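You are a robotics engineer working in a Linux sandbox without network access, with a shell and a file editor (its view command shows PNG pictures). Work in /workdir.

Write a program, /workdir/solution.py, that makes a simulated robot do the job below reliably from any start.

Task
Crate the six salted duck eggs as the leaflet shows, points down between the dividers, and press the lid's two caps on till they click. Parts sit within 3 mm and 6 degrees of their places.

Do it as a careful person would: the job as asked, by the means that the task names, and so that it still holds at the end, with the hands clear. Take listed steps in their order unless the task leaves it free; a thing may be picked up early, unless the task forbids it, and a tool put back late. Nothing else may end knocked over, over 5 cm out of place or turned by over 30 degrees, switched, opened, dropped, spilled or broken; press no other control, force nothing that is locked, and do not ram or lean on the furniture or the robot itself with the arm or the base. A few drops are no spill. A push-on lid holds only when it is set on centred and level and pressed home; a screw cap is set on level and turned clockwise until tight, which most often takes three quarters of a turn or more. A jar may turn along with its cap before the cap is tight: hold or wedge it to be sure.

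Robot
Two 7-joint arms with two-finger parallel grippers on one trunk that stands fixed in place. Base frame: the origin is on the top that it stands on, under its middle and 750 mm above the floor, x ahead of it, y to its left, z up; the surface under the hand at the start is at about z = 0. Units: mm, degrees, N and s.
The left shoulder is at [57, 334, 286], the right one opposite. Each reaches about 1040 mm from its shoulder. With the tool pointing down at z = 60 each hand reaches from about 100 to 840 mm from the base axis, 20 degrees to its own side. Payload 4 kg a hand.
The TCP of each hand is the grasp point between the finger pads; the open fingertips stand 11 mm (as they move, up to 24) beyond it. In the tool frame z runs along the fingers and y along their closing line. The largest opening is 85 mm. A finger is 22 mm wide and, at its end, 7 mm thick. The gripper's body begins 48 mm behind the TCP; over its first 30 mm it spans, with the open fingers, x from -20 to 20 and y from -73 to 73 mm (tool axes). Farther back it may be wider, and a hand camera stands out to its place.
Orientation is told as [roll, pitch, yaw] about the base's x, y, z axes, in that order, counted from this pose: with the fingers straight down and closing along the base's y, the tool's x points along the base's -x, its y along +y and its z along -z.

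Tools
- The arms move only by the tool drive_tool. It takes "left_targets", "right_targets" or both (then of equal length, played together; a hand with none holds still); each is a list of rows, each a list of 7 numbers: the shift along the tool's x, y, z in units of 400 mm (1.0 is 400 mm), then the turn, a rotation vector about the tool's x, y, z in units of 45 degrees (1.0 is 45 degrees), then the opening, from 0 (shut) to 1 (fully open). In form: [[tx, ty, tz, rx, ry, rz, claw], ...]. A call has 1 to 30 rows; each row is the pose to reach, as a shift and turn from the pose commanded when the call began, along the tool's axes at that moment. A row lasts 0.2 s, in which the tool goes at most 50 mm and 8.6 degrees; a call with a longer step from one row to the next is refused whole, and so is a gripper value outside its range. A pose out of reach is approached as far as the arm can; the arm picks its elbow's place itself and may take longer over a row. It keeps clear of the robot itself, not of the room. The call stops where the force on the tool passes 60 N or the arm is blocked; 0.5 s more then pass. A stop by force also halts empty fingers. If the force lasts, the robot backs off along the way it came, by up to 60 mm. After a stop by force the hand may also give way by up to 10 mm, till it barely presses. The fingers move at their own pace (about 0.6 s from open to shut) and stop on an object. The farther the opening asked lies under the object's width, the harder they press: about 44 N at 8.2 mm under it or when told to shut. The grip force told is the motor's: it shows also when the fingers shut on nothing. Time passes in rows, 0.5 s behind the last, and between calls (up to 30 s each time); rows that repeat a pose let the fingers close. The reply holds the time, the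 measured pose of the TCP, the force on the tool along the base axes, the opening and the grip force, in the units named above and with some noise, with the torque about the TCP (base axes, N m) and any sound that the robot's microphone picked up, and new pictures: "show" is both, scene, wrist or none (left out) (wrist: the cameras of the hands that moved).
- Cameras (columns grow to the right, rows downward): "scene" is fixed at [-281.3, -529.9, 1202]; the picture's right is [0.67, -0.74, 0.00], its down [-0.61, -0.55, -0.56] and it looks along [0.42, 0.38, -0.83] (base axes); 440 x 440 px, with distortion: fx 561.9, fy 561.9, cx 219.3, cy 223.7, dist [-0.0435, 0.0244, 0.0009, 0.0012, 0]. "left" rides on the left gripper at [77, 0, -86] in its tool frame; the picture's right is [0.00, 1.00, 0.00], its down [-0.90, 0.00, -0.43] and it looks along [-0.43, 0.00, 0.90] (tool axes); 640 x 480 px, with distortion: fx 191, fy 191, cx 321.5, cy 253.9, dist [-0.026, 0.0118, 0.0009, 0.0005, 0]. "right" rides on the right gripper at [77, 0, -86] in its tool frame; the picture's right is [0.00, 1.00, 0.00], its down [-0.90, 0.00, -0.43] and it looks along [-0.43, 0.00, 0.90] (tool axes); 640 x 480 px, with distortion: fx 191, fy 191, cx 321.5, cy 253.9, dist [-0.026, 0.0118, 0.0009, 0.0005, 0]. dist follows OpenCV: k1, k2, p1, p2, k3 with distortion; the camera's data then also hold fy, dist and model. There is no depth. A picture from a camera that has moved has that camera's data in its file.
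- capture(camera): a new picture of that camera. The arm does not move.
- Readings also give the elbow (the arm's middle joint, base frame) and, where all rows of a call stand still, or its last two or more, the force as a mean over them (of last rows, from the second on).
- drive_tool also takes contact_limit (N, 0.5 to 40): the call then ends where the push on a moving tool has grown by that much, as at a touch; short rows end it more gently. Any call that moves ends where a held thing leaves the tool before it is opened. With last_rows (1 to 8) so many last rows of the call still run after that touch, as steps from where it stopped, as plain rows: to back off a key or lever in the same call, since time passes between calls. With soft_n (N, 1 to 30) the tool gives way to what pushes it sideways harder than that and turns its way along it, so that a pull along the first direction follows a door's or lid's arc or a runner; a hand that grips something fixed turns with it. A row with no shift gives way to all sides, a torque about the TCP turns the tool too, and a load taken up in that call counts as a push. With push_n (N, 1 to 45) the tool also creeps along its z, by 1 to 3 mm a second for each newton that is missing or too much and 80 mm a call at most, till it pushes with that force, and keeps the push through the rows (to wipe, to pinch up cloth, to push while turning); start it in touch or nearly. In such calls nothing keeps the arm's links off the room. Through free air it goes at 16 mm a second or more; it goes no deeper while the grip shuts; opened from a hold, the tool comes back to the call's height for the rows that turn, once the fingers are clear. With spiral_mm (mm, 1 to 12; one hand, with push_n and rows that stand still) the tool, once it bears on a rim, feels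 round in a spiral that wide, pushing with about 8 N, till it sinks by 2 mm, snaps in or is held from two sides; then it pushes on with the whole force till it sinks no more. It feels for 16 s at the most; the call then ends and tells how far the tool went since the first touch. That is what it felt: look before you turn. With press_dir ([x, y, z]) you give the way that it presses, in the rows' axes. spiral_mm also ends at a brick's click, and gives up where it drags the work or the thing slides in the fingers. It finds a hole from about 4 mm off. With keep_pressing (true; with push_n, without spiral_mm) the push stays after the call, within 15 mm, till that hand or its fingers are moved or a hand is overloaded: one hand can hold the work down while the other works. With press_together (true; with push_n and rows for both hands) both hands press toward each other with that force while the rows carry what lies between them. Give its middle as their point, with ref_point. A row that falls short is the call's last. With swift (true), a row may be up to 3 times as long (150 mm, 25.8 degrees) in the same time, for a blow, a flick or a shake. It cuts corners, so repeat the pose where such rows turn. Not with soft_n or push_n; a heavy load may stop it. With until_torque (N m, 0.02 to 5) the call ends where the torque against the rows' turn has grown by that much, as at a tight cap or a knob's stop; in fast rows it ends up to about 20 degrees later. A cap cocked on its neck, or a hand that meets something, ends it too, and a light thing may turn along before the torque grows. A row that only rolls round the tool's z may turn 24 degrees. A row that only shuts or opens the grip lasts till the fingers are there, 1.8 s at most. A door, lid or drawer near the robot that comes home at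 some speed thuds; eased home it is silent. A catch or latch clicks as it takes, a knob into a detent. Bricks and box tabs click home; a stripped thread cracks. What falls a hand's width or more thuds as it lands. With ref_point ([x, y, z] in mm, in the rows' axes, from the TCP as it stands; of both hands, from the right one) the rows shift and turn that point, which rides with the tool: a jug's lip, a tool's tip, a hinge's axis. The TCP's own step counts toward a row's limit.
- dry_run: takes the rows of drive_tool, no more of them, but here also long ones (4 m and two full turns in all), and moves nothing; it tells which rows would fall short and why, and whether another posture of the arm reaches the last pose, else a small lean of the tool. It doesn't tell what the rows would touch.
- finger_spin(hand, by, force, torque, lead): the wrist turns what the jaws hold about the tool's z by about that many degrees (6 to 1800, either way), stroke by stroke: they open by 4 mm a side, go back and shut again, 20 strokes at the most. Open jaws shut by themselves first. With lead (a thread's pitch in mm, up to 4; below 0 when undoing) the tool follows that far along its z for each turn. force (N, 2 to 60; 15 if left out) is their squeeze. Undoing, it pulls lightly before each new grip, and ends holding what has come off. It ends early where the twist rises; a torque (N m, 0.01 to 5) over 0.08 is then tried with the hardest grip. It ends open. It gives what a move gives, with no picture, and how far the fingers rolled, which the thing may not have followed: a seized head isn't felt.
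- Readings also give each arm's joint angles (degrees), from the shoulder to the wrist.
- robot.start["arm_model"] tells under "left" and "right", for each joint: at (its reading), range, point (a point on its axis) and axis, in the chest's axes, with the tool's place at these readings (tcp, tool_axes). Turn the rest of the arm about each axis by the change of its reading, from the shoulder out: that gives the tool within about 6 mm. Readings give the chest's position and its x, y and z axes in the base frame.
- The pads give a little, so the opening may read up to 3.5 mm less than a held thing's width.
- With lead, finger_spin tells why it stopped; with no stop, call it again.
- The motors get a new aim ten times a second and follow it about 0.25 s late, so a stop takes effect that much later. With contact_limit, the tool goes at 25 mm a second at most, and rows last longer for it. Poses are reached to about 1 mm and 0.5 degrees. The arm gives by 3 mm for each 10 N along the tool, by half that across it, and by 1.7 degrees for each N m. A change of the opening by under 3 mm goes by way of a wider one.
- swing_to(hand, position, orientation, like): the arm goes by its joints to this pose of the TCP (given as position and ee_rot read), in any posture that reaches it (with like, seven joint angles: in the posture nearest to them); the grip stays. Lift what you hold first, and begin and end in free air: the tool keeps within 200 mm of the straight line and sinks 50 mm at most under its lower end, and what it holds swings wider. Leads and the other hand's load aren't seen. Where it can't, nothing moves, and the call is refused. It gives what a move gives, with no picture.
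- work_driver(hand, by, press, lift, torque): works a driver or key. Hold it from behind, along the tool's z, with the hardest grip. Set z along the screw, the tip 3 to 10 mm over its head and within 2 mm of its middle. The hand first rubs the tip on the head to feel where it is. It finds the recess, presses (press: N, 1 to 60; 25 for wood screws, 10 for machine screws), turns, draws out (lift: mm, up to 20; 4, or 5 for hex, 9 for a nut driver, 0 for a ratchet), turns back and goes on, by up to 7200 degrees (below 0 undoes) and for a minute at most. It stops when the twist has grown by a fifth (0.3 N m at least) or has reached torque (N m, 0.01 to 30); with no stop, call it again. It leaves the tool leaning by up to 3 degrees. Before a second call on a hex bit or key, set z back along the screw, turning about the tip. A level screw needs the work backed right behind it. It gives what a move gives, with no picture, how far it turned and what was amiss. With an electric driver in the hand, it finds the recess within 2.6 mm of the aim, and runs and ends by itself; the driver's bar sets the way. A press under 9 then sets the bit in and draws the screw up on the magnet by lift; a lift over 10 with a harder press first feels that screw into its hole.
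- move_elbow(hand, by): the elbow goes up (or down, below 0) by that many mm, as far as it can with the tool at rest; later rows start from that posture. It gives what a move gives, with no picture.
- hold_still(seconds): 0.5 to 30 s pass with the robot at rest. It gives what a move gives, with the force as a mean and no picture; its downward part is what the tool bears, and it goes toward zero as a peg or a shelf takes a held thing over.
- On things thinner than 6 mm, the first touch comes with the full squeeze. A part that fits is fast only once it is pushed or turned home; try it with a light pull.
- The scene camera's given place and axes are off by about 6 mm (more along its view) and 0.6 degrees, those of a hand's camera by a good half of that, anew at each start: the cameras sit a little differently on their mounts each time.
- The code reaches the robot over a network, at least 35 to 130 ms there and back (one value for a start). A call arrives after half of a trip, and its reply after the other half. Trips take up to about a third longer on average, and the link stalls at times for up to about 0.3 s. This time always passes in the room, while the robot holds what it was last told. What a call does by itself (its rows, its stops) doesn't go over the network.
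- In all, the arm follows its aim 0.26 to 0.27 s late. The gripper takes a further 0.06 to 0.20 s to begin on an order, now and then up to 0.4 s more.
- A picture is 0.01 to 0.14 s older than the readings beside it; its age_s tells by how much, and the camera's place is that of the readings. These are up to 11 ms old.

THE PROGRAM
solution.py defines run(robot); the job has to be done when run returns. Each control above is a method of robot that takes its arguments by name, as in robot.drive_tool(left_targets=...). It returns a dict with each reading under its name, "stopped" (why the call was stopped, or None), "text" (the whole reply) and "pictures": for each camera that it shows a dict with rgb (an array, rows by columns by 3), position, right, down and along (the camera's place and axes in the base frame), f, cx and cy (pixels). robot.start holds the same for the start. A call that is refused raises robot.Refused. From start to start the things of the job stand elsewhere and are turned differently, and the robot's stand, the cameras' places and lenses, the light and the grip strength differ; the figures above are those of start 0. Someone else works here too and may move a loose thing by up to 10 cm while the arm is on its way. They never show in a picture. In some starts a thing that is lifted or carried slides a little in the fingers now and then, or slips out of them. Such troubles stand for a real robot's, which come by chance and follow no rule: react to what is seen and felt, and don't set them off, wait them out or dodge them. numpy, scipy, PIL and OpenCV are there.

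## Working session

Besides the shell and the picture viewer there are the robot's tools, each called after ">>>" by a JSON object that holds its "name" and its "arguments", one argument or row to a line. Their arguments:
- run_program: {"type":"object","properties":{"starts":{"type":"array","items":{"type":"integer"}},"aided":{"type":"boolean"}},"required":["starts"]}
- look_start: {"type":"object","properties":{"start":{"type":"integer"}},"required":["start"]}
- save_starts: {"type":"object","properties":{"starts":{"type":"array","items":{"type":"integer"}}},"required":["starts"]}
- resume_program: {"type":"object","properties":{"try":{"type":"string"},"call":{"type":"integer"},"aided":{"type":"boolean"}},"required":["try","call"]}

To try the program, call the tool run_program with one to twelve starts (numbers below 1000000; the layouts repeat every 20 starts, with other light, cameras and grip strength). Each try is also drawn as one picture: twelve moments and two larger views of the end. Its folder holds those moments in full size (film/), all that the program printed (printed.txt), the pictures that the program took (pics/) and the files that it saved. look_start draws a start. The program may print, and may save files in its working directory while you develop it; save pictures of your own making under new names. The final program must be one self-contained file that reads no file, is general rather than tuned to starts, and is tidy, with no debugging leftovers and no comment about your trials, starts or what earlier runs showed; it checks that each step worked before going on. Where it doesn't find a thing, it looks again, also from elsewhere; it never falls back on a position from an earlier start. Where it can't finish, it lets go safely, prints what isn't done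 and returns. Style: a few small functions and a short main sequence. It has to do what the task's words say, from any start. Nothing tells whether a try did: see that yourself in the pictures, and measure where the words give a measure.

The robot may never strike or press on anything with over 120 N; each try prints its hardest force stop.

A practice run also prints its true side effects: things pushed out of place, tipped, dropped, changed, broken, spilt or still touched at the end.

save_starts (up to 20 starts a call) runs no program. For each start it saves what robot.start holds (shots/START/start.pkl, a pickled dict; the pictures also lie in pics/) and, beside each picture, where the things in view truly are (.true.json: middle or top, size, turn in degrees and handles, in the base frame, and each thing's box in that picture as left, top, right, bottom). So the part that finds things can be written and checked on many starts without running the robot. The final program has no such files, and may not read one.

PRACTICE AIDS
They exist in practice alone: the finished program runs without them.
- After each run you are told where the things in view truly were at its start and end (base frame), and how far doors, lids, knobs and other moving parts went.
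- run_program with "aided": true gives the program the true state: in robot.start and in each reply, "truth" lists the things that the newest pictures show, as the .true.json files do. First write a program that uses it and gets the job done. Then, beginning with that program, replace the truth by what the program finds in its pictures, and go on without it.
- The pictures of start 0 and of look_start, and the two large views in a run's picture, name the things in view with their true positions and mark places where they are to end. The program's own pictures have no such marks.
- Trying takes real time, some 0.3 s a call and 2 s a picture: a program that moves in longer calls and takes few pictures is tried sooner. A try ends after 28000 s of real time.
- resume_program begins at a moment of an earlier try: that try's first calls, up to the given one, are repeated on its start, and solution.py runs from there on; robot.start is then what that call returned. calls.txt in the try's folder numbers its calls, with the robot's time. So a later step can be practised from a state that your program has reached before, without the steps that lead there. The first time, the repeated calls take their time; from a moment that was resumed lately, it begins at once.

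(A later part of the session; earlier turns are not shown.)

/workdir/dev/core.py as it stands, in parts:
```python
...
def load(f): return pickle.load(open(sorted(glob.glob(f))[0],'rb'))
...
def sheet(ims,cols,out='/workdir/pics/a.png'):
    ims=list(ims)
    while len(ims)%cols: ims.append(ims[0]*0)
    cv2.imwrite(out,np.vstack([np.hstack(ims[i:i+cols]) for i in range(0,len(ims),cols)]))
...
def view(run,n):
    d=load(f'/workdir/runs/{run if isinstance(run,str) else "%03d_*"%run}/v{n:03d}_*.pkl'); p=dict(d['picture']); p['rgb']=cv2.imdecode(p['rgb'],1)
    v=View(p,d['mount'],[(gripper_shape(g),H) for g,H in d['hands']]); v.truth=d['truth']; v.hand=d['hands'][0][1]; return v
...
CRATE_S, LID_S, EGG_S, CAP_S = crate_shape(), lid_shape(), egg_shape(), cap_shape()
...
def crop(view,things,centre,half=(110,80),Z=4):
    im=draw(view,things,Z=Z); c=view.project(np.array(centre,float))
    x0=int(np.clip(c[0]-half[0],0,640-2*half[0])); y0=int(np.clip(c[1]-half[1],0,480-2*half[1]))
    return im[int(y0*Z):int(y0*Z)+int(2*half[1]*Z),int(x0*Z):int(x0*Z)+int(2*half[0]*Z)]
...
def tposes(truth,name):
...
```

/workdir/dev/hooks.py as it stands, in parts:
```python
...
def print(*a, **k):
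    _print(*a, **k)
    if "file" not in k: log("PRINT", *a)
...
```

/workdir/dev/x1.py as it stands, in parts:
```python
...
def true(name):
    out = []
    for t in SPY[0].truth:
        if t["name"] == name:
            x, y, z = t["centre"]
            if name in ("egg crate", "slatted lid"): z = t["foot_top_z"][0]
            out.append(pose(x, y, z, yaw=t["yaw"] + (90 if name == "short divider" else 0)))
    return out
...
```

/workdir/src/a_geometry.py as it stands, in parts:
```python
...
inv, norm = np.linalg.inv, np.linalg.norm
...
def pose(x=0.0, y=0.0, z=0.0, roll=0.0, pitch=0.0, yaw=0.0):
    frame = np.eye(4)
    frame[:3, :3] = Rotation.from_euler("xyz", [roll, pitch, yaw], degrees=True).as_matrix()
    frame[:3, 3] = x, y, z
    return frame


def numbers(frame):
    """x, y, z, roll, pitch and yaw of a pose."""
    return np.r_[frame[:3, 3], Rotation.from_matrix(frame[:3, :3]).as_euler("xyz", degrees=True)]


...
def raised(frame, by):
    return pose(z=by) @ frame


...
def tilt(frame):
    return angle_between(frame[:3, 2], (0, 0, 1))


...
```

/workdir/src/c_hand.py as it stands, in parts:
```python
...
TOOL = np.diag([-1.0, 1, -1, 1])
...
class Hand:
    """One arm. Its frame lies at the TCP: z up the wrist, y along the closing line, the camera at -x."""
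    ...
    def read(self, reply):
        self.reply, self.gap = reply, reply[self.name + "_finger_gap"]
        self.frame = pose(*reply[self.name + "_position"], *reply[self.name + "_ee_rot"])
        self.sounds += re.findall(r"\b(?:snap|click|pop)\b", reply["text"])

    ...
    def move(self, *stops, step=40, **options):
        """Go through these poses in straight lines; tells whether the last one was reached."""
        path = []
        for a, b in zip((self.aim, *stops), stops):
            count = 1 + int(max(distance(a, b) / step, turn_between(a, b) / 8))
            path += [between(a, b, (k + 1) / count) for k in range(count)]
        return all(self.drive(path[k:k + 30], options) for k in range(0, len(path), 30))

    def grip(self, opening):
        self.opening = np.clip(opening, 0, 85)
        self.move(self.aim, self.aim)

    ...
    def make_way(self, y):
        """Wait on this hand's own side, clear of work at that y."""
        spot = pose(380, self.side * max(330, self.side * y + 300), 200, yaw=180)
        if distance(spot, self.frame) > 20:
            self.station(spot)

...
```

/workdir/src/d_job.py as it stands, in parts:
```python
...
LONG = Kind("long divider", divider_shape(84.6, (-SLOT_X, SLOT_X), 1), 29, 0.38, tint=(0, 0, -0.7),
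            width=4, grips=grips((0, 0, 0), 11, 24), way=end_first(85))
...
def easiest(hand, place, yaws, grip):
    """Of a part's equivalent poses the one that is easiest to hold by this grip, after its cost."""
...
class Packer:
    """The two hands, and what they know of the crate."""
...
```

```bash
cd /workdir && cat > dev/t8.py <<'E'
exec(open('/workdir/dev/core.py').read())
ims=[]
for run,ns,c in (('017_start3',(334,335),(405,196,125)),('017_start5',(303,304),(257,222,125)),('017_start5',(316,317),(255,223,127))):
    for n in ns:
        v=view(run,n); ims.append(crop(v,[],c,half=(60,45),Z=4)); ims.append(crop(v,[(CAP_S,pose(*c))],c,half=(60,45),Z=4))
sheet(ims,4)
E
python3 dev/t8.py
```

```text
(no output)
```

View /workdir/pics/a.png

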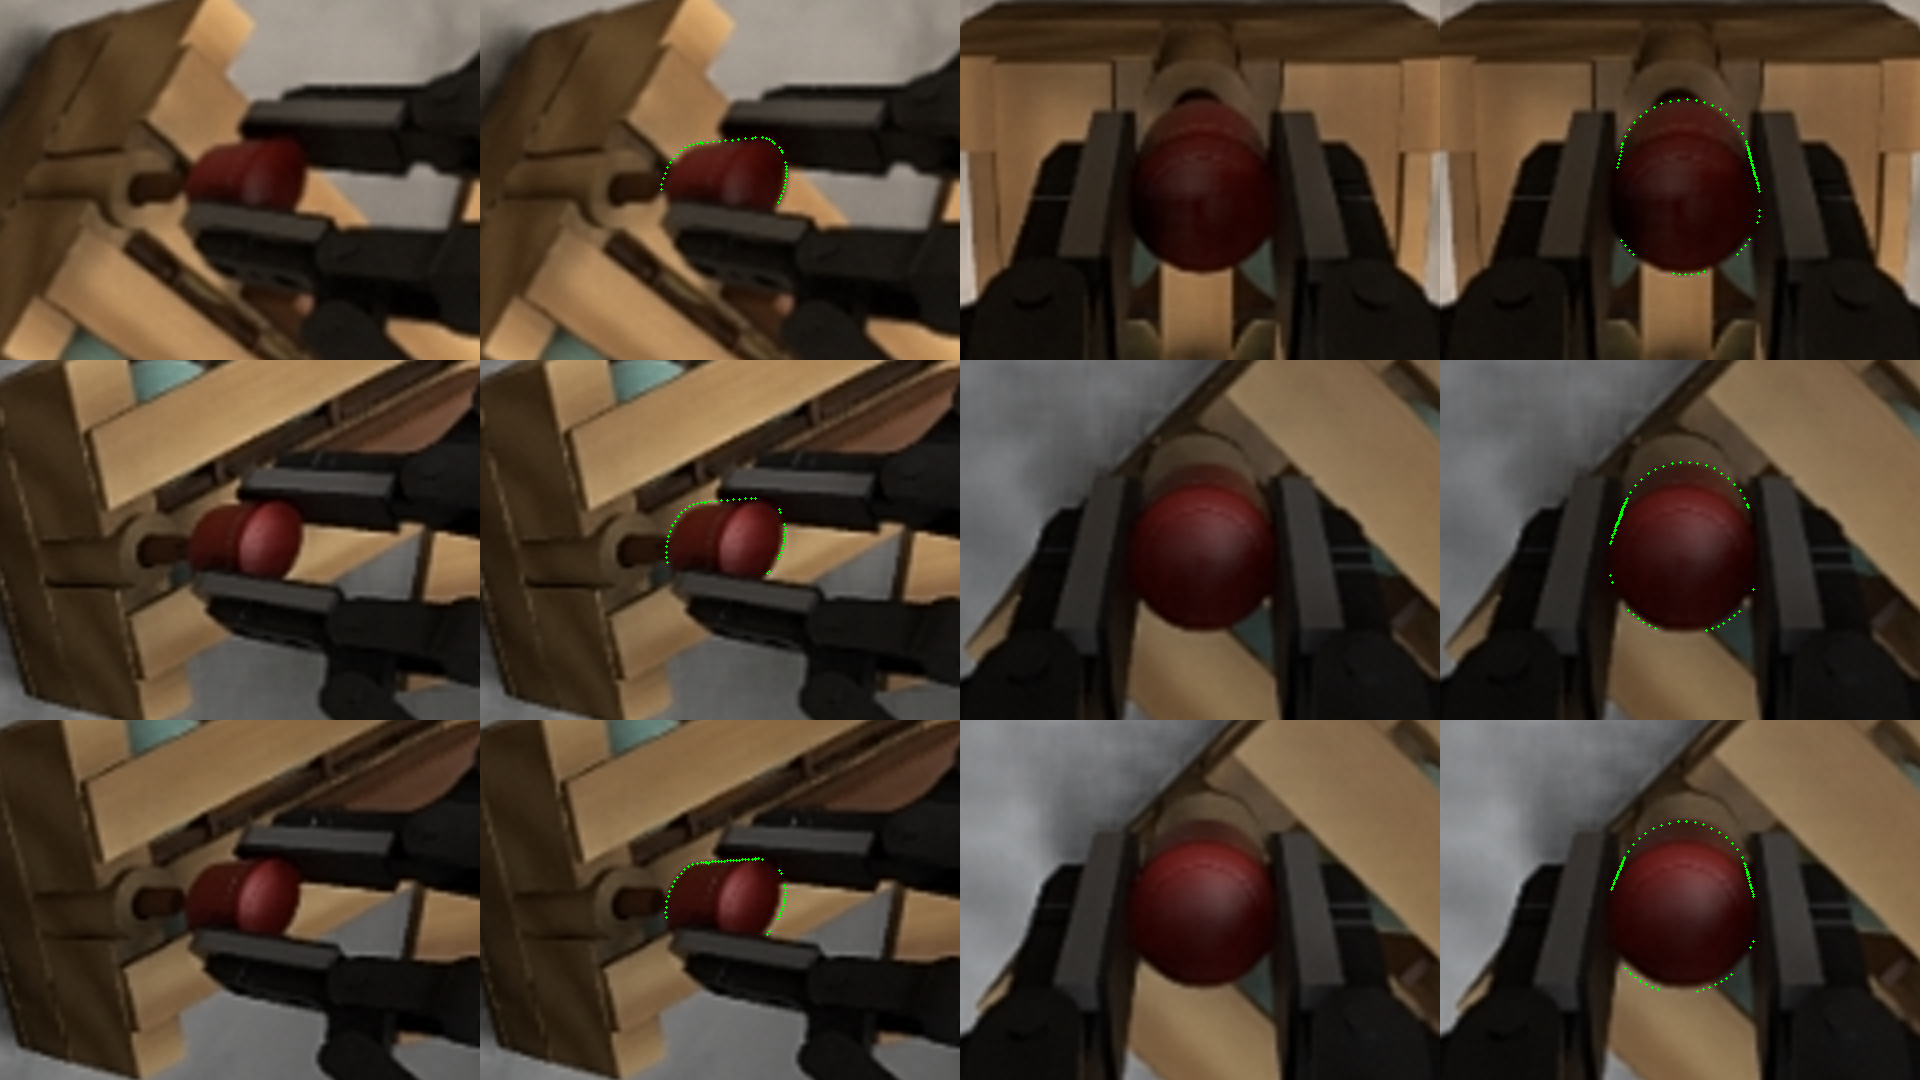

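```bash
cd /workdir && ls shots | tr '\n' ' '; ls shots/1 shots/1/pics; cat > dev/t9.py <<'E'
exec(open('/workdir/dev/core.py').read())
import types
for s in range(20):
    st=pickle.load(open(f'shots/{s}/start.pkl','rb')); T={}
    for f in glob.glob(f'shots/{s}/pics/*.true.json'):
        d=json.load(open(f)); d=d if isinstance(d,list) else d.get('things') or list(d.values())[0]
        for t in d: T[(t['name'],tuple(t['centre']))]=t
    T=list(T.values()); r=types.SimpleNamespace(start=st); H=[Hand(r,'left',1),Hand(r,'right',-1)]
    crate=tposes(T,'egg crate')[0]; part=tposes(T,'long divider')[0]; o=f'{s:2d} crate {numbers(crate)[[0,1,5]]} long {numbers(part)[[0,1]]}'
    for h in H:
        c=lambda g: easiest(h,part,LONG.turns,g)[0]+tilt(g)/20+easiest(h,crate@pose(z=30),LONG.seatings,g)[0]
        g=min(LONG.grips,key=c); o+=' | %s lean %2.0f cost %.1f yaw %4.0f %4.0f'%(h.name[0],tilt(g),c(g),numbers(easiest(h,part,LONG.turns,g)[1])[5],numbers(easiest(h,crate@pose(z=30),LONG.seatings,g)[1])[5])
    print(o); print('      ',[(t['name'][-14:],[int(a) for a in t['centre'][:2]],int(t['foot_top_z'][1])) for t in T if not re.search('egg|divider|lid|cap|board',t['name'])], st['left_position'],st['right_position'])
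print([j['range'] for j in st['arm_model']['left']['joints']] if 'joints' in st['arm_model']['left'] else st['arm_model']['left'])
E
python3 dev/t9.py
```

```text
0 1 10 11 12 13 14 15 16 17 18 19 2 3 4 5 6 7 8 9 shots/1:
pics
start.pkl

shots/1/pics:
000_left.json
000_left.png
000_left.true.json
000_right.json
000_right.png
000_right.true.json
000_scene.json
000_scene.png
000_scene.true.json
 0 crate [281.  41. -94.] long [ 255. -205.] | l lean  0 cost 0.1 yaw   90   86 | r lean 10 cost 1.2 yaw   90  -94
       [] [479.2, 256.9, 257.1] [497.9, -218.3, 326.3]
 1 crate [296.   2. -76.] long [ 287. -266.] | l lean  0 cost 0.0 yaw   90  104 | r lean 15 cost 1.5 yaw   90  -76
       [] [522.8, 148.9, 229.2] [462.0, -286.4, 307.8]
 2 crate [344.   5.  62.] long [ 305. -255.] | l lean  0 cost 0.1 yaw   90   62 | r lean  5 cost 0.8 yaw   90 -118
       [] [354.5, 126.0, 360.2] [394.2, -237.1, 323.3]
 3 crate [ 349.  114. -125.] long [ 288. -173.] | l lean  0 cost 0.1 yaw   84   55 | r lean  0 cost 0.2 yaw  -96 -125
       [] [514.2, 358.8, 269.5] [358.6, -113.8, 340.1]
 4 crate [ 330.    1. -100.] long [ 281. -265.] | l lean  0 cost 0.1 yaw   84   80 | r lean 15 cost 1.4 yaw   84 -100
       [] [438.8, 137.0, 316.0] [453.2, -300.0, 275.8]
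 5 crate [291. 125. -73.] long [ 243. -123.] | l lean  0 cost 0.1 yaw   91  107 | r lean  0 cost 0.2 yaw  -89  -73
       [] [503.8, 374.0, 328.1] [376.4, 3.4, 285.0]
 6 crate [294.  33. -98.] long [ 221. -272.] | l lean  0 cost 0.1 yaw   93   82 | r lean 30 cost 3.3 yaw   93  -98
       [] [520.5, 156.1, 229.1] [487.6, -240.7, 271.0]
 7 crate [291.  10. -73.] long [ 305. -255.] | l lean  0 cost 0.0 yaw   90  107 | r lean  5 cost 0.9 yaw   90  -73
       [] [440.8, 130.2, 276.0] [317.8, -201.0, 341.9]
 8 crate [340.  22. -76.] long [ 274. -244.] | l lean  0 cost 0.1 yaw   85  104 | r lean 15 cost 1.4 yaw   85  -76
       [] [446.6, 109.7, 229.2] [424.8, -176.4, 303.9]
 9 crate [281. -11. -67.] long [ 277. -262.] | l lean  0 cost 0.0 yaw   89  113 | r lean 15 cost 1.7 yaw   89  -67
       [] [449.9, 94.8, 255.6] [470.5, -272.2, 269.4]
10 crate [269.  26.   9.] long [ 230. -265.] | l lean  0 cost 0.1 yaw   82 -171 | r lean 25 cost 2.7 yaw   82 -171
       [] [518.8, 161.6, 230.1] [421.4, -183.6, 309.0]
11 crate [236.  51. -90.] long [ 239. -196.] | l lean  0 cost 0.0 yaw   92   90 | r lean 10 cost 1.5 yaw   92  -90
       [] [401.2, 225.3, 317.6] [545.5, -231.5, 229.2]
12 crate [273. -49.  21.] long [ 298. -321.] | l lean  5 cost 0.4 yaw   90 -159 | r lean  0 cost 2.2 yaw  -90 -159
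       [] [368.1, 77.8, 328.2] [502.1, -343.4, 262.1]
13 crate [270.  79. -84.] long [ 227. -221.] | l lean  0 cost 0.0 yaw   92   96 | r lean 20 cost 2.1 yaw   92  -84
       [] [491.1, 232.9, 229.3] [450.2, -94.5, 229.4]
14 crate [ 261.  -53. -112.] long [ 250. -320.] | l lean  0 cost 0.3 yaw   88   68 | r lean 40 cost 5.8 yaw  -92   68
       [] [454.3, 70.7, 249.3] [497.8, -455.6, 293.5]
15 crate [ 297.   49. -116.] long [ 273. -219.] | l lean  0 cost 0.1 yaw   94   64 | r lean 10 cost 1.1 yaw   94 -116
       [] [348.7, 140.7, 359.0] [442.9, -123.6, 282.4]
16 crate [348.  11. -79.] long [ 287. -254.] | l lean  0 cost 0.1 yaw   84  101 | r lean 10 cost 1.2 yaw   84  -79
       [] [348.9, 141.0, 353.1] [499.2, -214.8, 301.4]
17 crate [ 265.  133. -113.] long [ 245. -117.] | l lean  0 cost 0.1 yaw   92   67 | r lean  0 cost 0.1 yaw  -88 -113
       [] [454.5, 432.1, 229.6] [459.3, -19.8, 229.2]
18 crate [293.  21. -73.] long [ 294. -262.] | l lean  0 cost 0.0 yaw   93  107 | r lean 10 cost 1.4 yaw   93  -73
       [] [422.5, 181.6, 278.6] [460.2, -289.7, 279.3]
19 crate [288. -26. -95.] long [ 305. -255.] | l lean  0 cost 0.1 yaw   90   85 | r lean  5 cost 0.9 yaw   90  -95
       [] [451.1, 89.6, 253.4] [458.2, -292.2, 278.2]
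{'at': [11.31, 26.26, -30.56, 86.68, 13.79, 70.82, 136.15], 'range': [[-175.0, 175.0], [-126.0, 126.0], [-175.0, 175.0], [2.0, 145.0], [-175.0, 175.0], [-117.0, 117.0], [-175.0, 175.0]], 'point': [[60.0, 330.0, -128.3], [61.1, 335.3, 0.0], [153.6, 323.3, 188.7], [240.9, 300.2, 378.8], [379.0, 159.1, 311.8], [451.1, 89.6, 277.0], [451.0, 89.5, 109.6]], 'axis': [[0.0, 0.0, -1.0], [0.1962, 0.9806, 0.0], [0.4338, -0.0868, 0.8968], [0.6161, 0.7549, -0.2249], [0.6815, -0.654, -0.3283], [0.6925, 0.7215, 0.0001], [0.0002, 0.0, -1.0]], 'slides': [False, False, False, False, False, False, False], 'tcp': [451.0, 89.5, -32.5], 'tool_axes': [[-1.0, -0.0004, -0.0002], [-0.0004, 1.0, 0.0], [0.0002, 0.0, -1.0]]}
```

```bash
cd /workdir && for f in runs/*/log.txt; do o=$(grep TRUE $f | grep -v -E 'egg|divider|lid|cap|board' | sed -E 's/ +TRUE //; s/MOVED.*//' | sort -u | head -4 | tr '\n' ';'); [ -n "$o" ] && echo "$f $o $(grep -m1 'TRUE crate parts board' $f | cut -c30-60) $(grep -m1 'TRUE egg board' $f | cut -c21-50)"; done; ls runs/017_start14/film | head -20
```

```text
runs/010_start0/log.txt folded yellow t-shirt (195.0, -676.0, 10.0) 0 -91.0; (330.0, -245.0, 15.0) 0 -90.0  (322.0, 328.0, 15.0) 0 -94.0
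runs/011_start1/log.txt folded yellow t-shirt (245.0, -726.0, 10.0) 0 -91.0; (361.0, -306.0, 15.0) 0 -90.0  (375.0, 285.0, 15.0) 0 -93.0
runs/011_start2/log.txt folded yellow t-shirt (245.0, -726.0, 10.0) 0 -91.0; (380.0, -295.0, 15.0) 0 -90.0  (366.0, 274.0, 15.0) 0 -92.0
runs/011_start3/log.txt folded yellow t-shirt (242.0, -630.0, 31.0) 0 -89.0;folded yellow t-shirt (245.0, -626.0, 10.0) 0 -91.0; (358.0, -221.0, 15.0) 0 -96.0  (372.0, 383.0, 15.0) 0 -92.0
runs/012_start10/log.txt folded yellow t-shirt (192.0, -730.0, 31.0) 0 -89.0 ;folded yellow t-shirt (195.0, -726.0, 10.0) 0 -91.0 ;label feeder (211.0, -345.0, -292.0) 0 -90.0 ; (299.0, -314.0, 15.0) 0 -98.0   (323.0, 304.0, 15.0) 0 -92.0 
runs/012_start4/log.txt folded yellow t-shirt (245.0, -726.0, 10.0) 0 -91.0 ; (351.0, -313.0, 15.0) 0 -96.0   (359.0, 304.0, 15.0) 0 -93.0 
runs/012_start5/log.txt folded yellow t-shirt (192.0, -580.0, 31.0) 0 -89.0 ;folded yellow t-shirt (195.0, -576.0, 10.0) 0 -91.0 ; (319.0, -161.0, 15.0) 0 -89.0   (330.0, 415.0, 15.0) 0 -90.0 
runs/012_start6/log.txt folded yellow t-shirt (192.0, -730.0, 31.0) 0 -89.0 ;folded yellow t-shirt (195.0, -726.0, 10.0) 0 -91.0 ; (298.0, -308.0, 15.0) 0 -87.0   (318.0, 304.0, 15.0) 0 -92.0 
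runs/012_start7/log.txt folded yellow t-shirt (245.0, -726.0, 10.0) 0 -91.0 ; (380.0, -295.0, 15.0) 0 -90.0   (370.0, 268.0, 15.0) 0 -88.0 
runs/012_start8/log.txt folded yellow t-shirt (245.0, -726.0, 10.0) 0 -91.0 ; (346.0, -290.0, 15.0) 0 -95.0   (370.0, 280.0, 15.0) 0 -93.0 
runs/012_start9/log.txt folded yellow t-shirt (242.0, -730.0, 31.0) 0 -89.0 ;folded yellow t-shirt (245.0, -726.0, 10.0) 0 -91.0 ; (351.0, -303.0, 15.0) 0 -91.0   (367.0, 309.0, 15.0) 0 -90.0 
runs/013_start31/log.txt folded yellow t-shirt (192.0, -680.0, 31.0) 0 -89.0 ;folded yellow t-shirt (195.0, -676.0, 10.0) 0 -91.0 ; (316.0, -233.0, 15.0) 0 -88.0   (321.0, 332.0, 15.0) 0 -88.0 
runs/013_start33/log.txt folded yellow t-shirt (192.0, -680.0, 31.0) 0 -89.0 ; (304.0, -259.0, 15.0) 0 -88.0   (317.0, 348.0, 15.0) 0 -86.0 
runs/013_start35/log.txt folded yellow t-shirt (242.0, -680.0, 31.0) 0 -89.0 ; (351.0, -253.0, 15.0) 0 -85.0   (372.0, 347.0, 15.0) 0 -93.0 
runs/013_start36/log.txt folded yellow t-shirt (242.0, -730.0, 31.0) 0 -89.0 ; (357.0, -303.0, 15.0) 0 -96.0   (368.0, 281.0, 15.0) 0 -86.0 
runs/013_start37/log.txt folded yellow t-shirt (192.0, -580.0, 31.0) 0 -89.0 ;folded yellow t-shirt (195.0, -576.0, 10.0) 0 -91.0 ; (321.0, -155.0, 15.0) 0 -88.0   (319.0, 423.0, 15.0) 0 -82.0 
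runs/013_start38/log.txt folded yellow t-shirt (242.0, -730.0, 31.0) 0 -89.0 ; (371.0, -298.0, 15.0) 0 -87.0   (366.0, 283.0, 15.0) 0 -94.0 
runs/013_start39/log.txt folded yellow t-shirt (242.0, -730.0, 31.0) 0 -89.0 ; (380.0, -295.0, 15.0) 0 -90.0   (370.0, 270.0, 15.0) 0 -94.0 
runs/013_start40/log.txt folded yellow t-shirt (192.0, -680.0, 31.0) 0 -89.0 ; (330.0, -245.0, 15.0) 0 -90.0   (322.0, 328.0, 15.0) 0 -94.0 
runs/014_start10/log.txt folded yellow t-shirt (192.0, -730.0, 31.0) 0 -89.0 ;folded yellow t-shirt (195.0, -726.0, 10.0) 0 -91.0 ;label feeder (211.0, -345.0, -292.0) 0 -90.0 ; (299.0, -314.0, 15.0) 0 -98.0   (323.0, 304.0, 15.0) 0 -92.0 
runs/014_start9/log.txt folded yellow t-shirt (242.0, -730.0, 31.0) 0 -89.0 ;folded yellow t-shirt (245.0, -726.0, 10.0) 0 -91.0 ; (351.0, -303.0, 15.0) 0 -91.0   (367.0, 309.0, 15.0) 0 -90.0 
runs/015_start10/log.txt label feeder (211.0, -345.0, -292.0) 0 -90.0 ; (299.0, -314.0, 15.0) 0 -98.0   (323.0, 304.0, 15.0) 0 -92.0 
runs/015_start9/log.txt folded yellow t-shirt (242.0, -730.0, 31.0) 0 -89.0 ;folded yellow t-shirt (245.0, -726.0, 10.0) 0 -91.0 ; (351.0, -303.0, 15.0) 0 -91.0   (367.0, 309.0, 15.0) 0 -90.0 
runs/016_start10/log.txt folded yellow t-shirt (192.0, -730.0, 31.0) 0 -89.0 ;folded yellow t-shirt (195.0, -726.0, 10.0) 0 -91.0 ;label feeder (211.0, -345.0, -292.0) 0 -90.0 ; (299.0, -314.0, 15.0) 0 -98.0   (323.0, 304.0, 15.0) 0 -92.0 
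runs/016_start11/log.txt folded yellow t-shirt (192.0, -680.0, 31.0) 0 -89.0 ; (316.0, -233.0, 15.0) 0 -88.0   (321.0, 332.0, 15.0) 0 -88.0 
runs/016_start12/log.txt folded yellow t-shirt (242.0, -780.0, 31.0) 0 -89.0 ;folded yellow t-shirt (245.0, -776.0, 10.0) 0 -91.0 ; (373.0, -361.0, 15.0) 0 -90.0   (377.0, 223.0, 15.0) 0 -89.0 
runs/016_start4/log.txt folded yellow t-shirt (242.0, -730.0, 31.0) 0 -89.0 ;folded yellow t-shirt (245.0, -726.0, 10.0) 0 -91.0 ; (351.0, -313.0, 15.0) 0 -96.0   (359.0, 304.0, 15.0) 0 -93.0 
runs/016_start5/log.txt folded yellow t-shirt (192.0, -580.0, 31.0) 0 -89.0 ;folded yellow t-shirt (195.0, -576.0, 10.0) 0 -91.0 ; (319.0, -161.0, 15.0) 0 -89.0   (330.0, 415.0, 15.0) 0 -90.0 
runs/016_start7/log.txt folded yellow t-shirt (242.0, -730.0, 31.0) 0 -89.0 ;folded yellow t-shirt (245.0, -726.0, 10.0) 0 -91.0 ; (380.0, -295.0, 15.0) 0 -90.0   (370.0, 268.0, 15.0) 0 -88.0 
runs/017_start1/log.txt folded yellow t-shirt (242.0, -730.0, 31.0) 0 -89.0 ;folded yellow t-shirt (245.0, -726.0, 10.0) 0 -91.0 ; (361.0, -306.0, 15.0) 0 -90.0   (375.0, 285.0, 15.0) 0 -93.0 
runs/017_start11/log.txt folded yellow t-shirt (192.0, -680.0, 31.0) 0 -89.0 ;folded yellow t-shirt (195.0, -676.0, 10.0) 0 -91.0 ; (316.0, -233.0, 15.0) 0 -88.0   (321.0, 332.0, 15.0) 0 -88.0 
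runs/017_start3/log.txt folded yellow t-shirt (242.0, -630.0, 31.0) 0 -89.0 ;folded yellow t-shirt (245.0, -626.0, 10.0) 0 -91.0 ; (358.0, -221.0, 15.0) 0 -96.0   (372.0, 383.0, 15.0) 0 -92.0 
runs/017_start5/log.txt folded yellow t-shirt (192.0, -580.0, 31.0) 0 -89.0 ;folded yellow t-shirt (195.0, -576.0, 10.0) 0 -91.0 ; (319.0, -161.0, 15.0) 0 -89.0   (330.0, 415.0, 15.0) 0 -90.0 
runs/017_start7/log.txt folded yellow t-shirt (242.0, -730.0, 31.0) 0 -89.0 ;folded yellow t-shirt (245.0, -726.0, 10.0) 0 -91.0 ; (380.0, -295.0, 15.0) 0 -90.0   (370.0, 268.0, 15.0) 0 -88.0 
00_0s.png
01_25s.png
02_40s.png
03_46s.png
04_61s.png
05_78s.png
06_91s.png
07_107s.png
08_121s.png
09_128s.png
10_146s.png
11_159s.png
```

View /workdir/runs/017_start14/film.png

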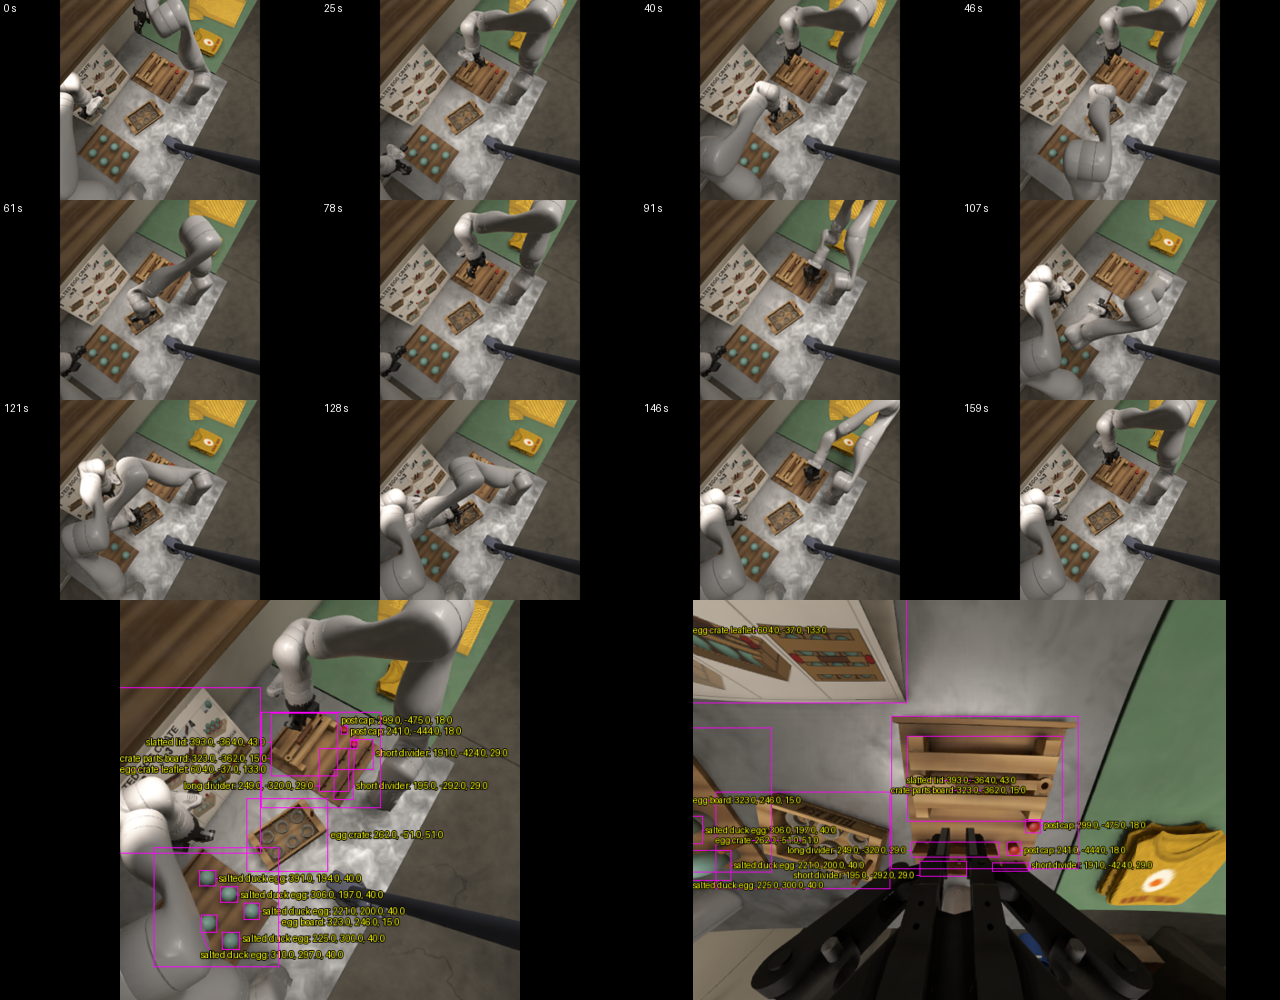

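```bash
cd /workdir && for f in runs/*/log.txt; do n=$(grep -c 'TRUE egg crate leaflet' $f); [ $n -gt 1 ] && echo $f && grep 'TRUE egg crate leaflet' $f; done; python3 - <<'E'
import json,glob
for s in (14,11,1):
    d=json.load(open(f'/workdir/shots/{s}/pics/000_scene.true.json')); d=d if isinstance(d,list) else d.get('things') or list(d.values())[0]
    print([t for t in d if 'leaflet' in t['name']])
E
grep -h MOVED runs/01[1-7]*/log.txt | grep -v -E 'divider|duck|t-shirt|feeder' | cut -c1-90 | head -40
```

```text
runs/011_start2/log.txt
      TRUE egg crate leaflet (646.0, 9.0, 133.0) 0 -90.0
      TRUE egg crate leaflet (647.0, 10.0, 133.0) 0 -90.0
runs/017_start14/log.txt
      TRUE egg crate leaflet (596.0, -41.0, 133.0) 0 -90.0 
      TRUE egg crate leaflet (604.0, -37.0, 133.0) 0 -90.0 MOVED@36
[{'name': 'egg crate leaflet', 'centre': [596.0, -41.0, 133.0], 'size': [420.0, 193.0, 265.0], 'yaw': -90.0, 'tilt': 0, 'foot_top_z': [0.0, 265.0], 'box': [28, 96, 157, 279]}]
[{'name': 'egg crate leaflet', 'centre': [598.0, 72.0, 133.0], 'size': [420.0, 193.0, 265.0], 'yaw': -90.0, 'tilt': 0, 'foot_top_z': [0.0, 265.0], 'box': [11, 83, 169, 268]}]
[{'name': 'egg crate leaflet', 'centre': [650.0, 22.0, 133.0], 'size': [420.0, 193.0, 265.0], 'yaw': -90.0, 'tilt': 0, 'foot_top_z': [0.0, 265.0], 'box': [33, 67, 175, 244]}]
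      TRUE slatted lid (268.0, 28.0, 76.0) 0 -171.0 MOVED@215
      TRUE egg crate (274.0, 34.0, 51.0) 0 12.0 MOVED@232
      TRUE slatted lid (274.0, 34.0, 76.0) 0 -168.0 MOVED@232
      TRUE egg crate (186.0, 81.0, 51.0) 0 -89.0 MOVED@7
      TRUE egg crate (176.0, 80.0, 51.0) 0 -89.0 MOVED@146
      TRUE egg crate (365.0, 147.0, 51.0) 0 -73.0 MOVED@7
      TRUE slatted lid (321.0, 135.0, 122.0) 20 -73.0 MOVED@210
      TRUE slatted lid (281.0, 113.0, 64.0) 32 -73.0 MOVED@211
      TRUE slatted lid (272.0, 108.0, 62.0) 24 -70.0 MOVED@226
      TRUE slatted lid (273.0, 110.0, 74.0) 3 -70.0 MOVED@227
      TRUE slatted lid (260.0, 104.0, 57.0) 23 -73.0 MOVED@228
      TRUE post cap (286.0, -16.0, 10.0) 180 0 MOVED@228
      TRUE egg crate (374.0, 151.0, 51.0) 0 -69.0 MOVED@237
      TRUE slatted lid (269.0, 99.0, 57.0) 23 -68.0 MOVED@237
      TRUE post cap (300.0, -17.0, 11.0) 176 0 MOVED@237
      TRUE post cap (353.0, -310.0, 18.0) 0 0 MOVED@242
      TRUE meal board (310.0, 335.0, -315.0) 0 -90.0 MOVED@116
      TRUE slatted lid (390.0, -304.0, 43.0) 0 -89.0 MOVED@196
      TRUE slatted lid (411.0, -303.0, 43.0) 0 -89.0 MOVED@200
      TRUE post cap (394.0, -121.0, 12.0) 90 0 MOVED@227
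      TRUE post cap (400.0, -123.0, 11.0) 89 0 MOVED@228
      TRUE post cap (239.0, 68.0, 56.0) 142 0 MOVED@244
      TRUE egg board (323.0, 246.0, 15.0) 0 -92.0 MOVED@1
      TRUE egg crate (178.0, 42.0, 51.0) 0 9.0 MOVED@9
      TRUE slatted lid (423.0, -383.0, 43.0) 0 -91.0 MOVED@267
      TRUE meal board (310.0, 335.0, -315.0) 0 -90.0 MOVED@127
      TRUE egg crate leaflet (604.0, -37.0, 133.0) 0 -90.0 MOVED@36
```

```bash
cd /workdir && cat > dev/x1.py <<'E'

def run(robot):
    p = Packer(robot); h = p.right; h.opening = 14; p.left.opening = 10
    down = (TOOL @ inv(h.aim) @ (0, 0, -1, 0))[:3].tolist()
    print(h.move(*[h.aim] * 4, push_n=25, spiral_mm=3, press_dir=down)); print(h.reply["text"])
    print(h.move(*[h.aim] * 6, push_n=30, press_dir=down)); print(h.reply["text"])
    h.grip(30); h.move(raised(h.aim, 40)); h.make_way(-320); p.left.make_way(0)
    l = p.left
    for op in (24,):
      for yaw in (90, 180):
        for x, y in ((250, -320), (220, -320), (200, -320), (180, -320), (160, -320), (190, -270), (170, -240), (170, -170), (150, -100), (250, -360), (250, -380)):
            path = [pose(330, -150, 170, yaw=yaw), pose(x, y, 170, yaw=yaw), pose(x, y, 53, yaw=yaw)]
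            rows = [np.r_[s[:3, 3] / 400, Rotation.from_matrix(s[:3, :3]).as_rotvec(degrees=True) / 45, op / 85].tolist() for s in TOOL @ inv(l.aim) @ path @ TOOL]
            print(yaw, x, y, robot.dry_run(left_targets=rows)["text"][:170].replace("\n", " "))
E
dev/B dev/x1.py; sed -n 304,308p runs/017_start5/calls.txt | cut -c1-150
```

```text
304 552.6 s capture
305 553.6 s drive_tool
306 556.1 s drive_tool
307 557.1 s drive_tool
308 562.4 s drive_tool
```

>>> {"name": "resume_program", "arguments": {
  "try": "017_start5",
  "call": 306,
  "aided": true
}}

```text
start 5: the program crashed; ended at 575 s after 5 calls; force stops 0; side effects: none; picture: runs/018_start5/film.png
truly, at the start (base frame, mm): egg crate middle [291.0, 125.0, 51.0], turned -73.0 degrees; salted duck egg middle [230.0, 465.0, 40.0], turned -90.0 degrees; salted duck egg middle [230.0, 365.0, 40.0], turned -90.0 degrees; salted duck egg middle [315.0, 465.0, 40.0], turned -90.0 degrees; salted duck egg middle [315.0, 365.0, 40.0], turned -90.0 degrees; salted duck egg middle [400.0, 465.0, 40.0], turned -90.0 degrees; salted duck egg middle [400.0, 365.0, 40.0], turned -90.0 degrees; long divider middle [243.0, -123.0, 29.0], turned -89.0 degrees; short divider middle [188.0, -97.0, 29.0], turned 1.0 degrees; short divider middle [190.0, -229.0, 29.0], turned 1.0 degrees; slatted lid middle [389.0, -160.0, 43.0], turned -89.0 degrees; post cap middle [240.0, -248.0, 18.0], turned -89.0 degrees; post cap middle [299.0, -278.0, 18.0], turned -156.0 degrees; crate parts board middle [319.0, -161.0, 15.0], turned -89.0 degrees; egg crate leaflet middle [595.0, 159.0, 133.0], turned -90.0 degrees; egg board middle [330.0, 415.0, 15.0], turned -90.0 degrees
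truly, at the end (base frame, mm): egg crate middle [283.0, 130.0, 51.0], turned -71.0 degrees; salted duck egg middle [292.0, 195.0, 44.0], turned 4.0 degrees; salted duck egg middle [311.0, 140.0, 43.0], turned 49.0 degrees; salted duck egg middle [274.0, 66.0, 44.0], turned -152.0 degrees; salted duck egg middle [330.0, 85.0, 43.0], turned 19.0 degrees; salted duck egg middle [255.0, 120.0, 43.0], turned -131.0 degrees; salted duck egg middle [236.0, 175.0, 44.0], turned -25.0 degrees; long divider middle [284.0, 130.0, 30.0], turned -71.0 degrees; short divider middle [293.0, 103.0, 30.0], turned 109.0 degrees; short divider middle [274.0, 158.0, 30.0], turned 109.0 degrees; slatted lid middle [283.0, 131.0, 76.0], turned -71.0 degrees; post cap middle [251.0, 223.0, 98.0], turned -175.0 degrees; post cap middle [299.0, -278.0, 18.0], turned -156.0 degrees; egg board middle [329.0, 417.0, 15.0], turned -90.0 degrees; folded yellow t-shirt middle [192.0, -580.0, 31.0], turned -89.0 degrees; folded yellow t-shirt middle [195.0, -576.0, 10.0], turned -91.0 degrees
s: [-29.1, -7.2, 22.6, 135.0, -13.1, 63.2, 63.4]
left_elbow: [13.8, 310.1, 704.7]
right_position: [247.6, 216.2, 114.6]
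right_ee_rot: [0.4, 21.7, -117.0]
right_contact_force: [-0.6, -1.9, 0.5]
right_mean force: [0.04, -2.19, 7.99]
right_torque: [-0.04, -0.01, -0.01]
right_finger_gap: 22.5
right_finger_force: 44.2
right_joint angles: [94.9, 38.7, 33.6, 101.0, -37.8, 27.9, 22.6]
right_elbow: [46.1, -62.7, 612.5]
right joints allow a turn about the tool's z of: [100.0, -240.0]
the right tool went since the first touch: [-5.0, -1.3, -1.3]
chest position: [0.0, 0.1, 285.7]
chest axes: [[1.0, 0.0, 0.0], [0.0, 1.0, 0.0], [0.0, 0.0, 1.0]]
heard: snap
stopped in row 4 (right hand): it sank and bears again, or is held from two sides; the commanded pose is now the measured one
True
t: 566.3
left_position: [203.6, 400.8, 215.2]
left_ee_rot: [17.0, 6.1, 175.8]
left_contact_force: [-0.6, -0.6, -0.3]
left_mean force: [-0.25, -0.06, -0.18]
left_torque: [-0.01, 0.03, -0.02]
left_finger_gap: 10.4
left_finger_force: 0.2
left_joint angles: [-29.1, -7.3, 22.6, 135.0, -13.1, 63.2, 63.4]
left_elbow: [13.8, 310.1, 704.7]
right_position: [249.1, 217.8, 113.1]
right_ee_rot: [0.2, 22.8, -117.0]
right_contact_force: [-5.5, -9.8, 28.2]
right_mean force: [-3.78, -8.2, 22.09]
right_torque: [0.0, -0.05, 0.06]
right_finger_gap: 22.5
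right_finger_force: 44.0
right_joint angles: [94.0, 38.5, 32.1, 101.9, -38.6, 25.7, 23.7]
right_elbow: [47.8, -63.0, 610.3]
right joints allow a turn about the tool's z of: [110.0, -240.0]
chest position: [-0.1, -0.0, 285.7]
chest axes: [[1.0, 0.0, 0.0002], [0.0, 1.0, 0.0002], [-0.0002, -0.0002, 1.0]]
Traceback (most recent call last):
  File "solution.py", line 833, in run
    _run(SPY[0])
    ~~~~^^^^^^^^
  File "solution.py", line 753, in run
    h.grip(30); h.move(raised(h.aim, 40)); h.make_way(-320); p.left.make_way(0)
                                           ~~~~~~~~~~^^^^^^
  File "solution.py", line 468, in make_way
    self.station(spot)
    ~~~~~~~~~~~~^^^^^^
  File "solution.py", line 460, in station
    self.travel(frame, frame[2, 3])
    ~~~~~~~~~~~^^^^^^^^^^^^^^^^^^^^
  File "solution.py", line 442, in travel
    raise Trouble(f"the {self.name} hand was stopped on its way")
<run_path>.Trouble: the right hand was stopped on its way
```

```bash
cd /workdir && grep -v -E 'TRUE|INHAND' runs/018_start5/log.txt | cut -c1-330
```

```text
1 drive r 564.5 {'push_n': 25, 'spiral_mm': 3, 'press_dir': [-0.35184164840470183, 0.0, 0.9360595357389733]} [247.6, 216.2, 114.6] [0.4, 21.7, -117.0] F [-0.6, -1.9, 0.5] g 22.5 44.2 j [94, 38, 33, 101, -37, 27, 22] the right tool went since the first touch: [-5.0, -1.3, -1.3] heard: snap stopped in row 4 (right hand): it sank a
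    PRINT False
    PRINT t: 564.5
left_position: [203.7, 400.8, 215.0]
left_ee_rot: [17.0, 6.0, 175.8]
left_contact_force: [0.0, -0.2, -0.6]
left_mean force: [0.07, -0.04, 0.06]
left_torque: [-0.03, -0.06, 0.02]
left_finger_gap: 10.4
left_finger_force: 0.0
left_joint angles: [-29.1, -7.2, 22.6, 135.0, -13.1, 63.2, 63.4]
left_elbow: [13.8, 310.1, 704.7]
right_position: [247.6, 216.2, 114.6]
right_ee_rot: [0.4, 21.7, -117.0]
right_contact_force: [-0.6, -1.9, 0.5]
right_mean force: [0.04, -2.19, 7.99]
right_torque: [-0.04, -0.01, -0.01]
right_finger_gap: 22.5
right_finger_force: 44.2
right_joint angles: [94.9, 38.7, 33.6, 101.0, -37.8, 27.9, 22.6]
right_elbow: [46.1, -62.7, 612.5]
right joints allow a turn about the tool's z of: [100.0, -240.0]
the right tool went since the first touch: [-5.0, -1.3, -1.3]
chest position: [0.0, 0.1, 285.7]
chest axes: [[1.0, 0.0, 0.0], [0.0, 1.0, 0.0], [0.0, 0.0, 1.0]]
heard: snap
stopped in row 4 (right hand): it sank and bears again, or is held from two sides; the commanded pose is now the measured one
2 drive r 566.3 {'push_n': 30, 'press_dir': [-0.35184164840470183, 0.0, 0.9360595357389733]} [249.1, 217.8, 113.1] [0.2, 22.8, -117.0] F [-5.5, -9.8, 28.2] g 22.5 44.0 j [94, 38, 32, 101, -38, 25, 23]
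    PRINT True
    PRINT t: 566.3
left_position: [203.6, 400.8, 215.2]
left_ee_rot: [17.0, 6.1, 175.8]
left_contact_force: [-0.6, -0.6, -0.3]
left_mean force: [-0.25, -0.06, -0.18]
left_torque: [-0.01, 0.03, -0.02]
left_finger_gap: 10.4
left_finger_force: 0.2
left_joint angles: [-29.1, -7.3, 22.6, 135.0, -13.1, 63.2, 63.4]
left_elbow: [13.8, 310.1, 704.7]
right_position: [249.1, 217.8, 113.1]
right_ee_rot: [0.2, 22.8, -117.0]
right_contact_force: [-5.5, -9.8, 28.2]
right_mean force: [-3.78, -8.2, 22.09]
right_torque: [0.0, -0.05, 0.06]
right_finger_gap: 22.5
right_finger_force: 44.0
right_joint angles: [94.0, 38.5, 32.1, 101.9, -38.6, 25.7, 23.7]
right_elbow: [47.8, -63.0, 610.3]
right joints allow a turn about the tool's z of: [110.0, -240.0]
chest position: [-0.1, -0.0, 285.7]
chest axes: [[1.0, 0.0, 0.0002], [0.0, 1.0, 0.0002], [-0.0002, -0.0002, 1.0]]
3 drive r 568.5  [248.6, 217.4, 113.0] [0.2, 22.8, -117.0] F [0.0, -1.3, 0.2] g 30.4 0.0 j [93, 38, 31, 102, -38, 25, 23]
4 drive r 569.6  [249.1, 216.8, 135.8] [0.2, 21.7, -116.9] F [0.1, 0.1, -0.2] g 30.4 0.0 j [95, 36, 34, 99, -35, 30, 20]
5 drive r 575.2  [379.0, -621.1, 212.7] [0.6, -0.2, 179.7] F [0.3, 0.3, 0.7] g 30.4 0.0 j [91, -39, 106, 99, 40, 72, 5]
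```

```bash
cd /workdir && for r in 017_start1 017_start7 017_start11; do grep -E '^[0-9]+ drive' runs/$r/log.txt | grep -A3 -B1 push_n | sed -E 's/ j \[[^]]*\]//' | cut -c1-150; done; cat runs/018_start5/calls.txt | tail -6
```

```text
301 drive r 521.7 {'contact_limit': 8} [266.8, 97.8, 117.4] [0.1, 5.4, -120.1] F [0.2, -1.6, 1.8] g 22.5 38.8 stopped in row 7 (right hand): TOUCH
302 drive r 523.5 {'push_n': 25} [267.3, 98.9, 114.7] [0.2, 5.7, -120.1] F [-5.0, -8.8, 23.5] g 22.5 38.7 heard: snap
303 drive r 525.1  [267.2, 98.8, 114.6] [0.2, 5.7, -120.1] F [0.0, 0.8, -0.4] g 28.3 0.1
304 drive r 526.3  [267.3, 100.2, 158.3] [0.2, 5.8, -120.1] F [0.0, 0.3, 0.3] g 28.3 0.0
307 drive l 528.7  [380.6, 330.9, 200.6] [0.0, 0.0, -179.9] F [0.0, -0.2, 0.2] g 10.2 0.0
--
326 drive r 562.0 {'contact_limit': 8} [313.3, -93.2, 117.1] [0.2, 13.2, -135.9] F [-1.2, 1.0, 3.0] g 22.5 39.5 stopped in row 8 (right hand): TOUCH
327 drive r 563.7 {'push_n': 25} [314.1, -92.8, 115.2] [-0.1, 13.4, -135.9] F [-8.5, -4.3, 24.9] g 22.5 39.2 heard: snap
328 drive r 565.3  [314.4, -92.5, 115.1] [-0.1, 13.4, -135.9] F [0.1, -0.3, 0.1] g 28.4 0.0
329 drive r 566.6  [316.8, -92.4, 161.8] [0.3, 13.0, -135.9] F [0.7, 0.0, -0.3] g 28.4 0.1
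332 drive l 569.6  [379.6, 330.8, 199.5] [-0.1, 0.1, 179.9] F [0.3, -0.7, 0.1] g 10.2 0.1
369 drive r 620.8 {'contact_limit': 8} [260.2, 102.3, 117.1] [0.1, 10.1, -117.2] F [-0.2, -3.0, 0.5] g 22.3 36.3
370 drive r 622.6 {'push_n': 25} [261.2, 104.7, 115.7] [0.1, 10.5, -117.3] F [-3.6, -10.9, 24.2] g 22.3 36.5 heard: snap
371 drive r 624.4  [261.1, 104.6, 115.7] [0.1, 10.5, -117.3] F [-0.1, -0.2, -1.2] g 28.2 0.0
372 drive r 625.5  [261.2, 105.1, 157.3] [0.1, 10.1, -117.3] F [-0.3, -0.4, -0.9] g 28.2 0.0
375 drive l 628.2  [380.5, 329.8, 199.6] [0.2, -0.1, 179.7] F [0.2, 0.0, 0.9] g 10.2 0.1
--
394 drive r 658.7 {'contact_limit': 8} [314.7, -82.9, 116.7] [0.1, 3.5, -134.0] F [0.3, 0.3, 6.2] g 22.5 36.2
395 drive r 660.5 {'push_n': 25} [315.2, -82.6, 115.5] [0.0, 3.6, -134.0] F [-3.4, -2.3, 22.0] g 22.5 36.2 heard: snap
396 drive r 662.1  [314.9, -82.7, 115.5] [0.0, 3.4, -134.0] F [0.6, -1.1, 0.0] g 28.5 0.2
397 drive r 663.3  [314.7, -83.4, 161.3] [0.0, 3.5, -134.0] F [0.7, -0.5, -0.4] g 28.5 0.0
400 drive l 666.5  [379.1, 330.0, 198.3] [0.2, 0.3, 179.9] F [0.3, 0.4, 0.5] g 10.2 0.1
327 drive r 598.0 {'contact_limit': 8} [235.8, 148.7, 115.9] [-0.2, 20.5, -104.5] F [-2.4, -4.0, 5.7] g 22.9 27.3
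328 drive r 599.8 {'push_n': 25} [237.3, 152.7, 111.7] [-0.1, 21.0, -104.5] F [-4.1, -9.7, 21.4] g 22.9 27.7 heard: snap
329 drive r 602.0  [237.1, 152.7, 111.9] [-0.1, 21.1, -104.4] F [-1.3, -0.1, 0.8] g 28.0 0.2
330 drive r 603.2  [238.9, 153.3, 155.0] [0.0, 20.3, -104.4] F [0.4, -0.1, 0.3] g 28.0 0.0
333 drive l 606.5  [378.1, 329.0, 201.5] [-0.1, 0.2, 179.9] F [0.1, -0.2, -0.5] g 10.5 0.0
--
352 drive r 642.1 {'contact_limit': 8} [235.5, -40.1, 116.2] [0.0, 9.9, -120.8] F [0.3, -4.6, 5.7] g 23.1 27.0
353 drive r 644.0 {'push_n': 25} [236.3, -37.1, 112.1] [-0.1, 10.2, -120.7] F [-3.6, -6.8, 22.1] g 22.7 27.3 heard: snap
354 drive r 645.8  [236.3, -37.2, 112.1] [-0.1, 10.2, -120.7] F [-0.2, -0.2, 0.3] g 27.5 0.1
355 drive r 647.1  [235.6, -37.9, 158.1] [-0.1, 10.3, -120.7] F [1.0, 0.1, 0.4] g 27.5 0.1
358 drive l 650.4  [380.5, 328.9, 202.8] [-0.1, -0.1, 179.7] F [0.3, -0.2, 0.0] g 10.5 0.0
306 556.1 s drive_tool
307 564.5 s drive_tool
308 566.3 s drive_tool
309 568.5 s drive_tool
310 569.6 s drive_tool
311 575.2 s drive_tool
```

```bash
cd /workdir && for r in 017_start1 017_start7 017_start11; do grep -E '^[0-9]+ drive r' runs/$r/log.txt | grep -A3 push_n | sed -E 's/ j \[[^]]*\]//' | cut -c1-110 | awk 'NR%5==3||NR%5==4'; done; grep -h -o -E '(stopped in row [0-9]+ \([a-z ]+\): )[^;]*;.*' runs/01[5-7]*/log.txt | sed -E 's/row [0-9]+ \([a-z ]+\)//' | sort | uniq -c
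```

```text
304 drive r 526.3  [267.3, 100.2, 158.3] [0.2, 5.8, -120.1] F [0.0, 0.3, 0.3] g 28.3 0.0
308 drive r 531.8  [299.2, -291.6, 229.7] [-0.5, -12.1, 179.7] F [0.1, -0.8, 0.3] g 28.3 0.1
329 drive r 566.6  [316.8, -92.4, 161.8] [0.3, 13.0, -135.9] F [0.7, 0.0, -0.3] g 28.4 0.1
333 drive r 572.1  [379.4, -329.2, 201.7] [0.1, 0.1, 179.9] F [0.3, 0.2, 0.5] g 28.4 0.0
372 drive r 625.5  [261.2, 105.1, 157.3] [0.1, 10.1, -117.3] F [-0.3, -0.4, -0.9] g 28.2 0.0
376 drive r 631.4  [301.3, -289.6, 232.3] [0.1, -12.1, 179.6] F [0.4, 1.1, 0.7] g 28.2 0.1
397 drive r 663.3  [314.7, -83.4, 161.3] [0.0, 3.5, -134.0] F [0.7, -0.5, -0.4] g 28.5 0.0
401 drive r 668.9  [381.9, -330.7, 199.3] [-0.3, -0.2, -179.9] F [0.3, -0.2, 0.3] g 28.5 0.0
330 drive r 603.2  [238.9, 153.3, 155.0] [0.0, 20.3, -104.4] F [0.4, -0.1, 0.3] g 28.0 0.0
334 drive r 610.1  [298.7, -289.2, 233.5] [-0.1, -12.1, 179.9] F [0.0, 0.0, 1.1] g 28.0 0.1
355 drive r 647.1  [235.6, -37.9, 158.1] [-0.1, 10.3, -120.7] F [1.0, 0.1, 0.4] g 27.5 0.1
359 drive r 653.8  [381.2, -326.6, 201.1] [0.0, 0.2, -179.6] F [-0.2, 0.6, 0.5] g 27.5 0.1
      4 stopped in : the held thing left the tool; the commanded pose is now the measured one
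```

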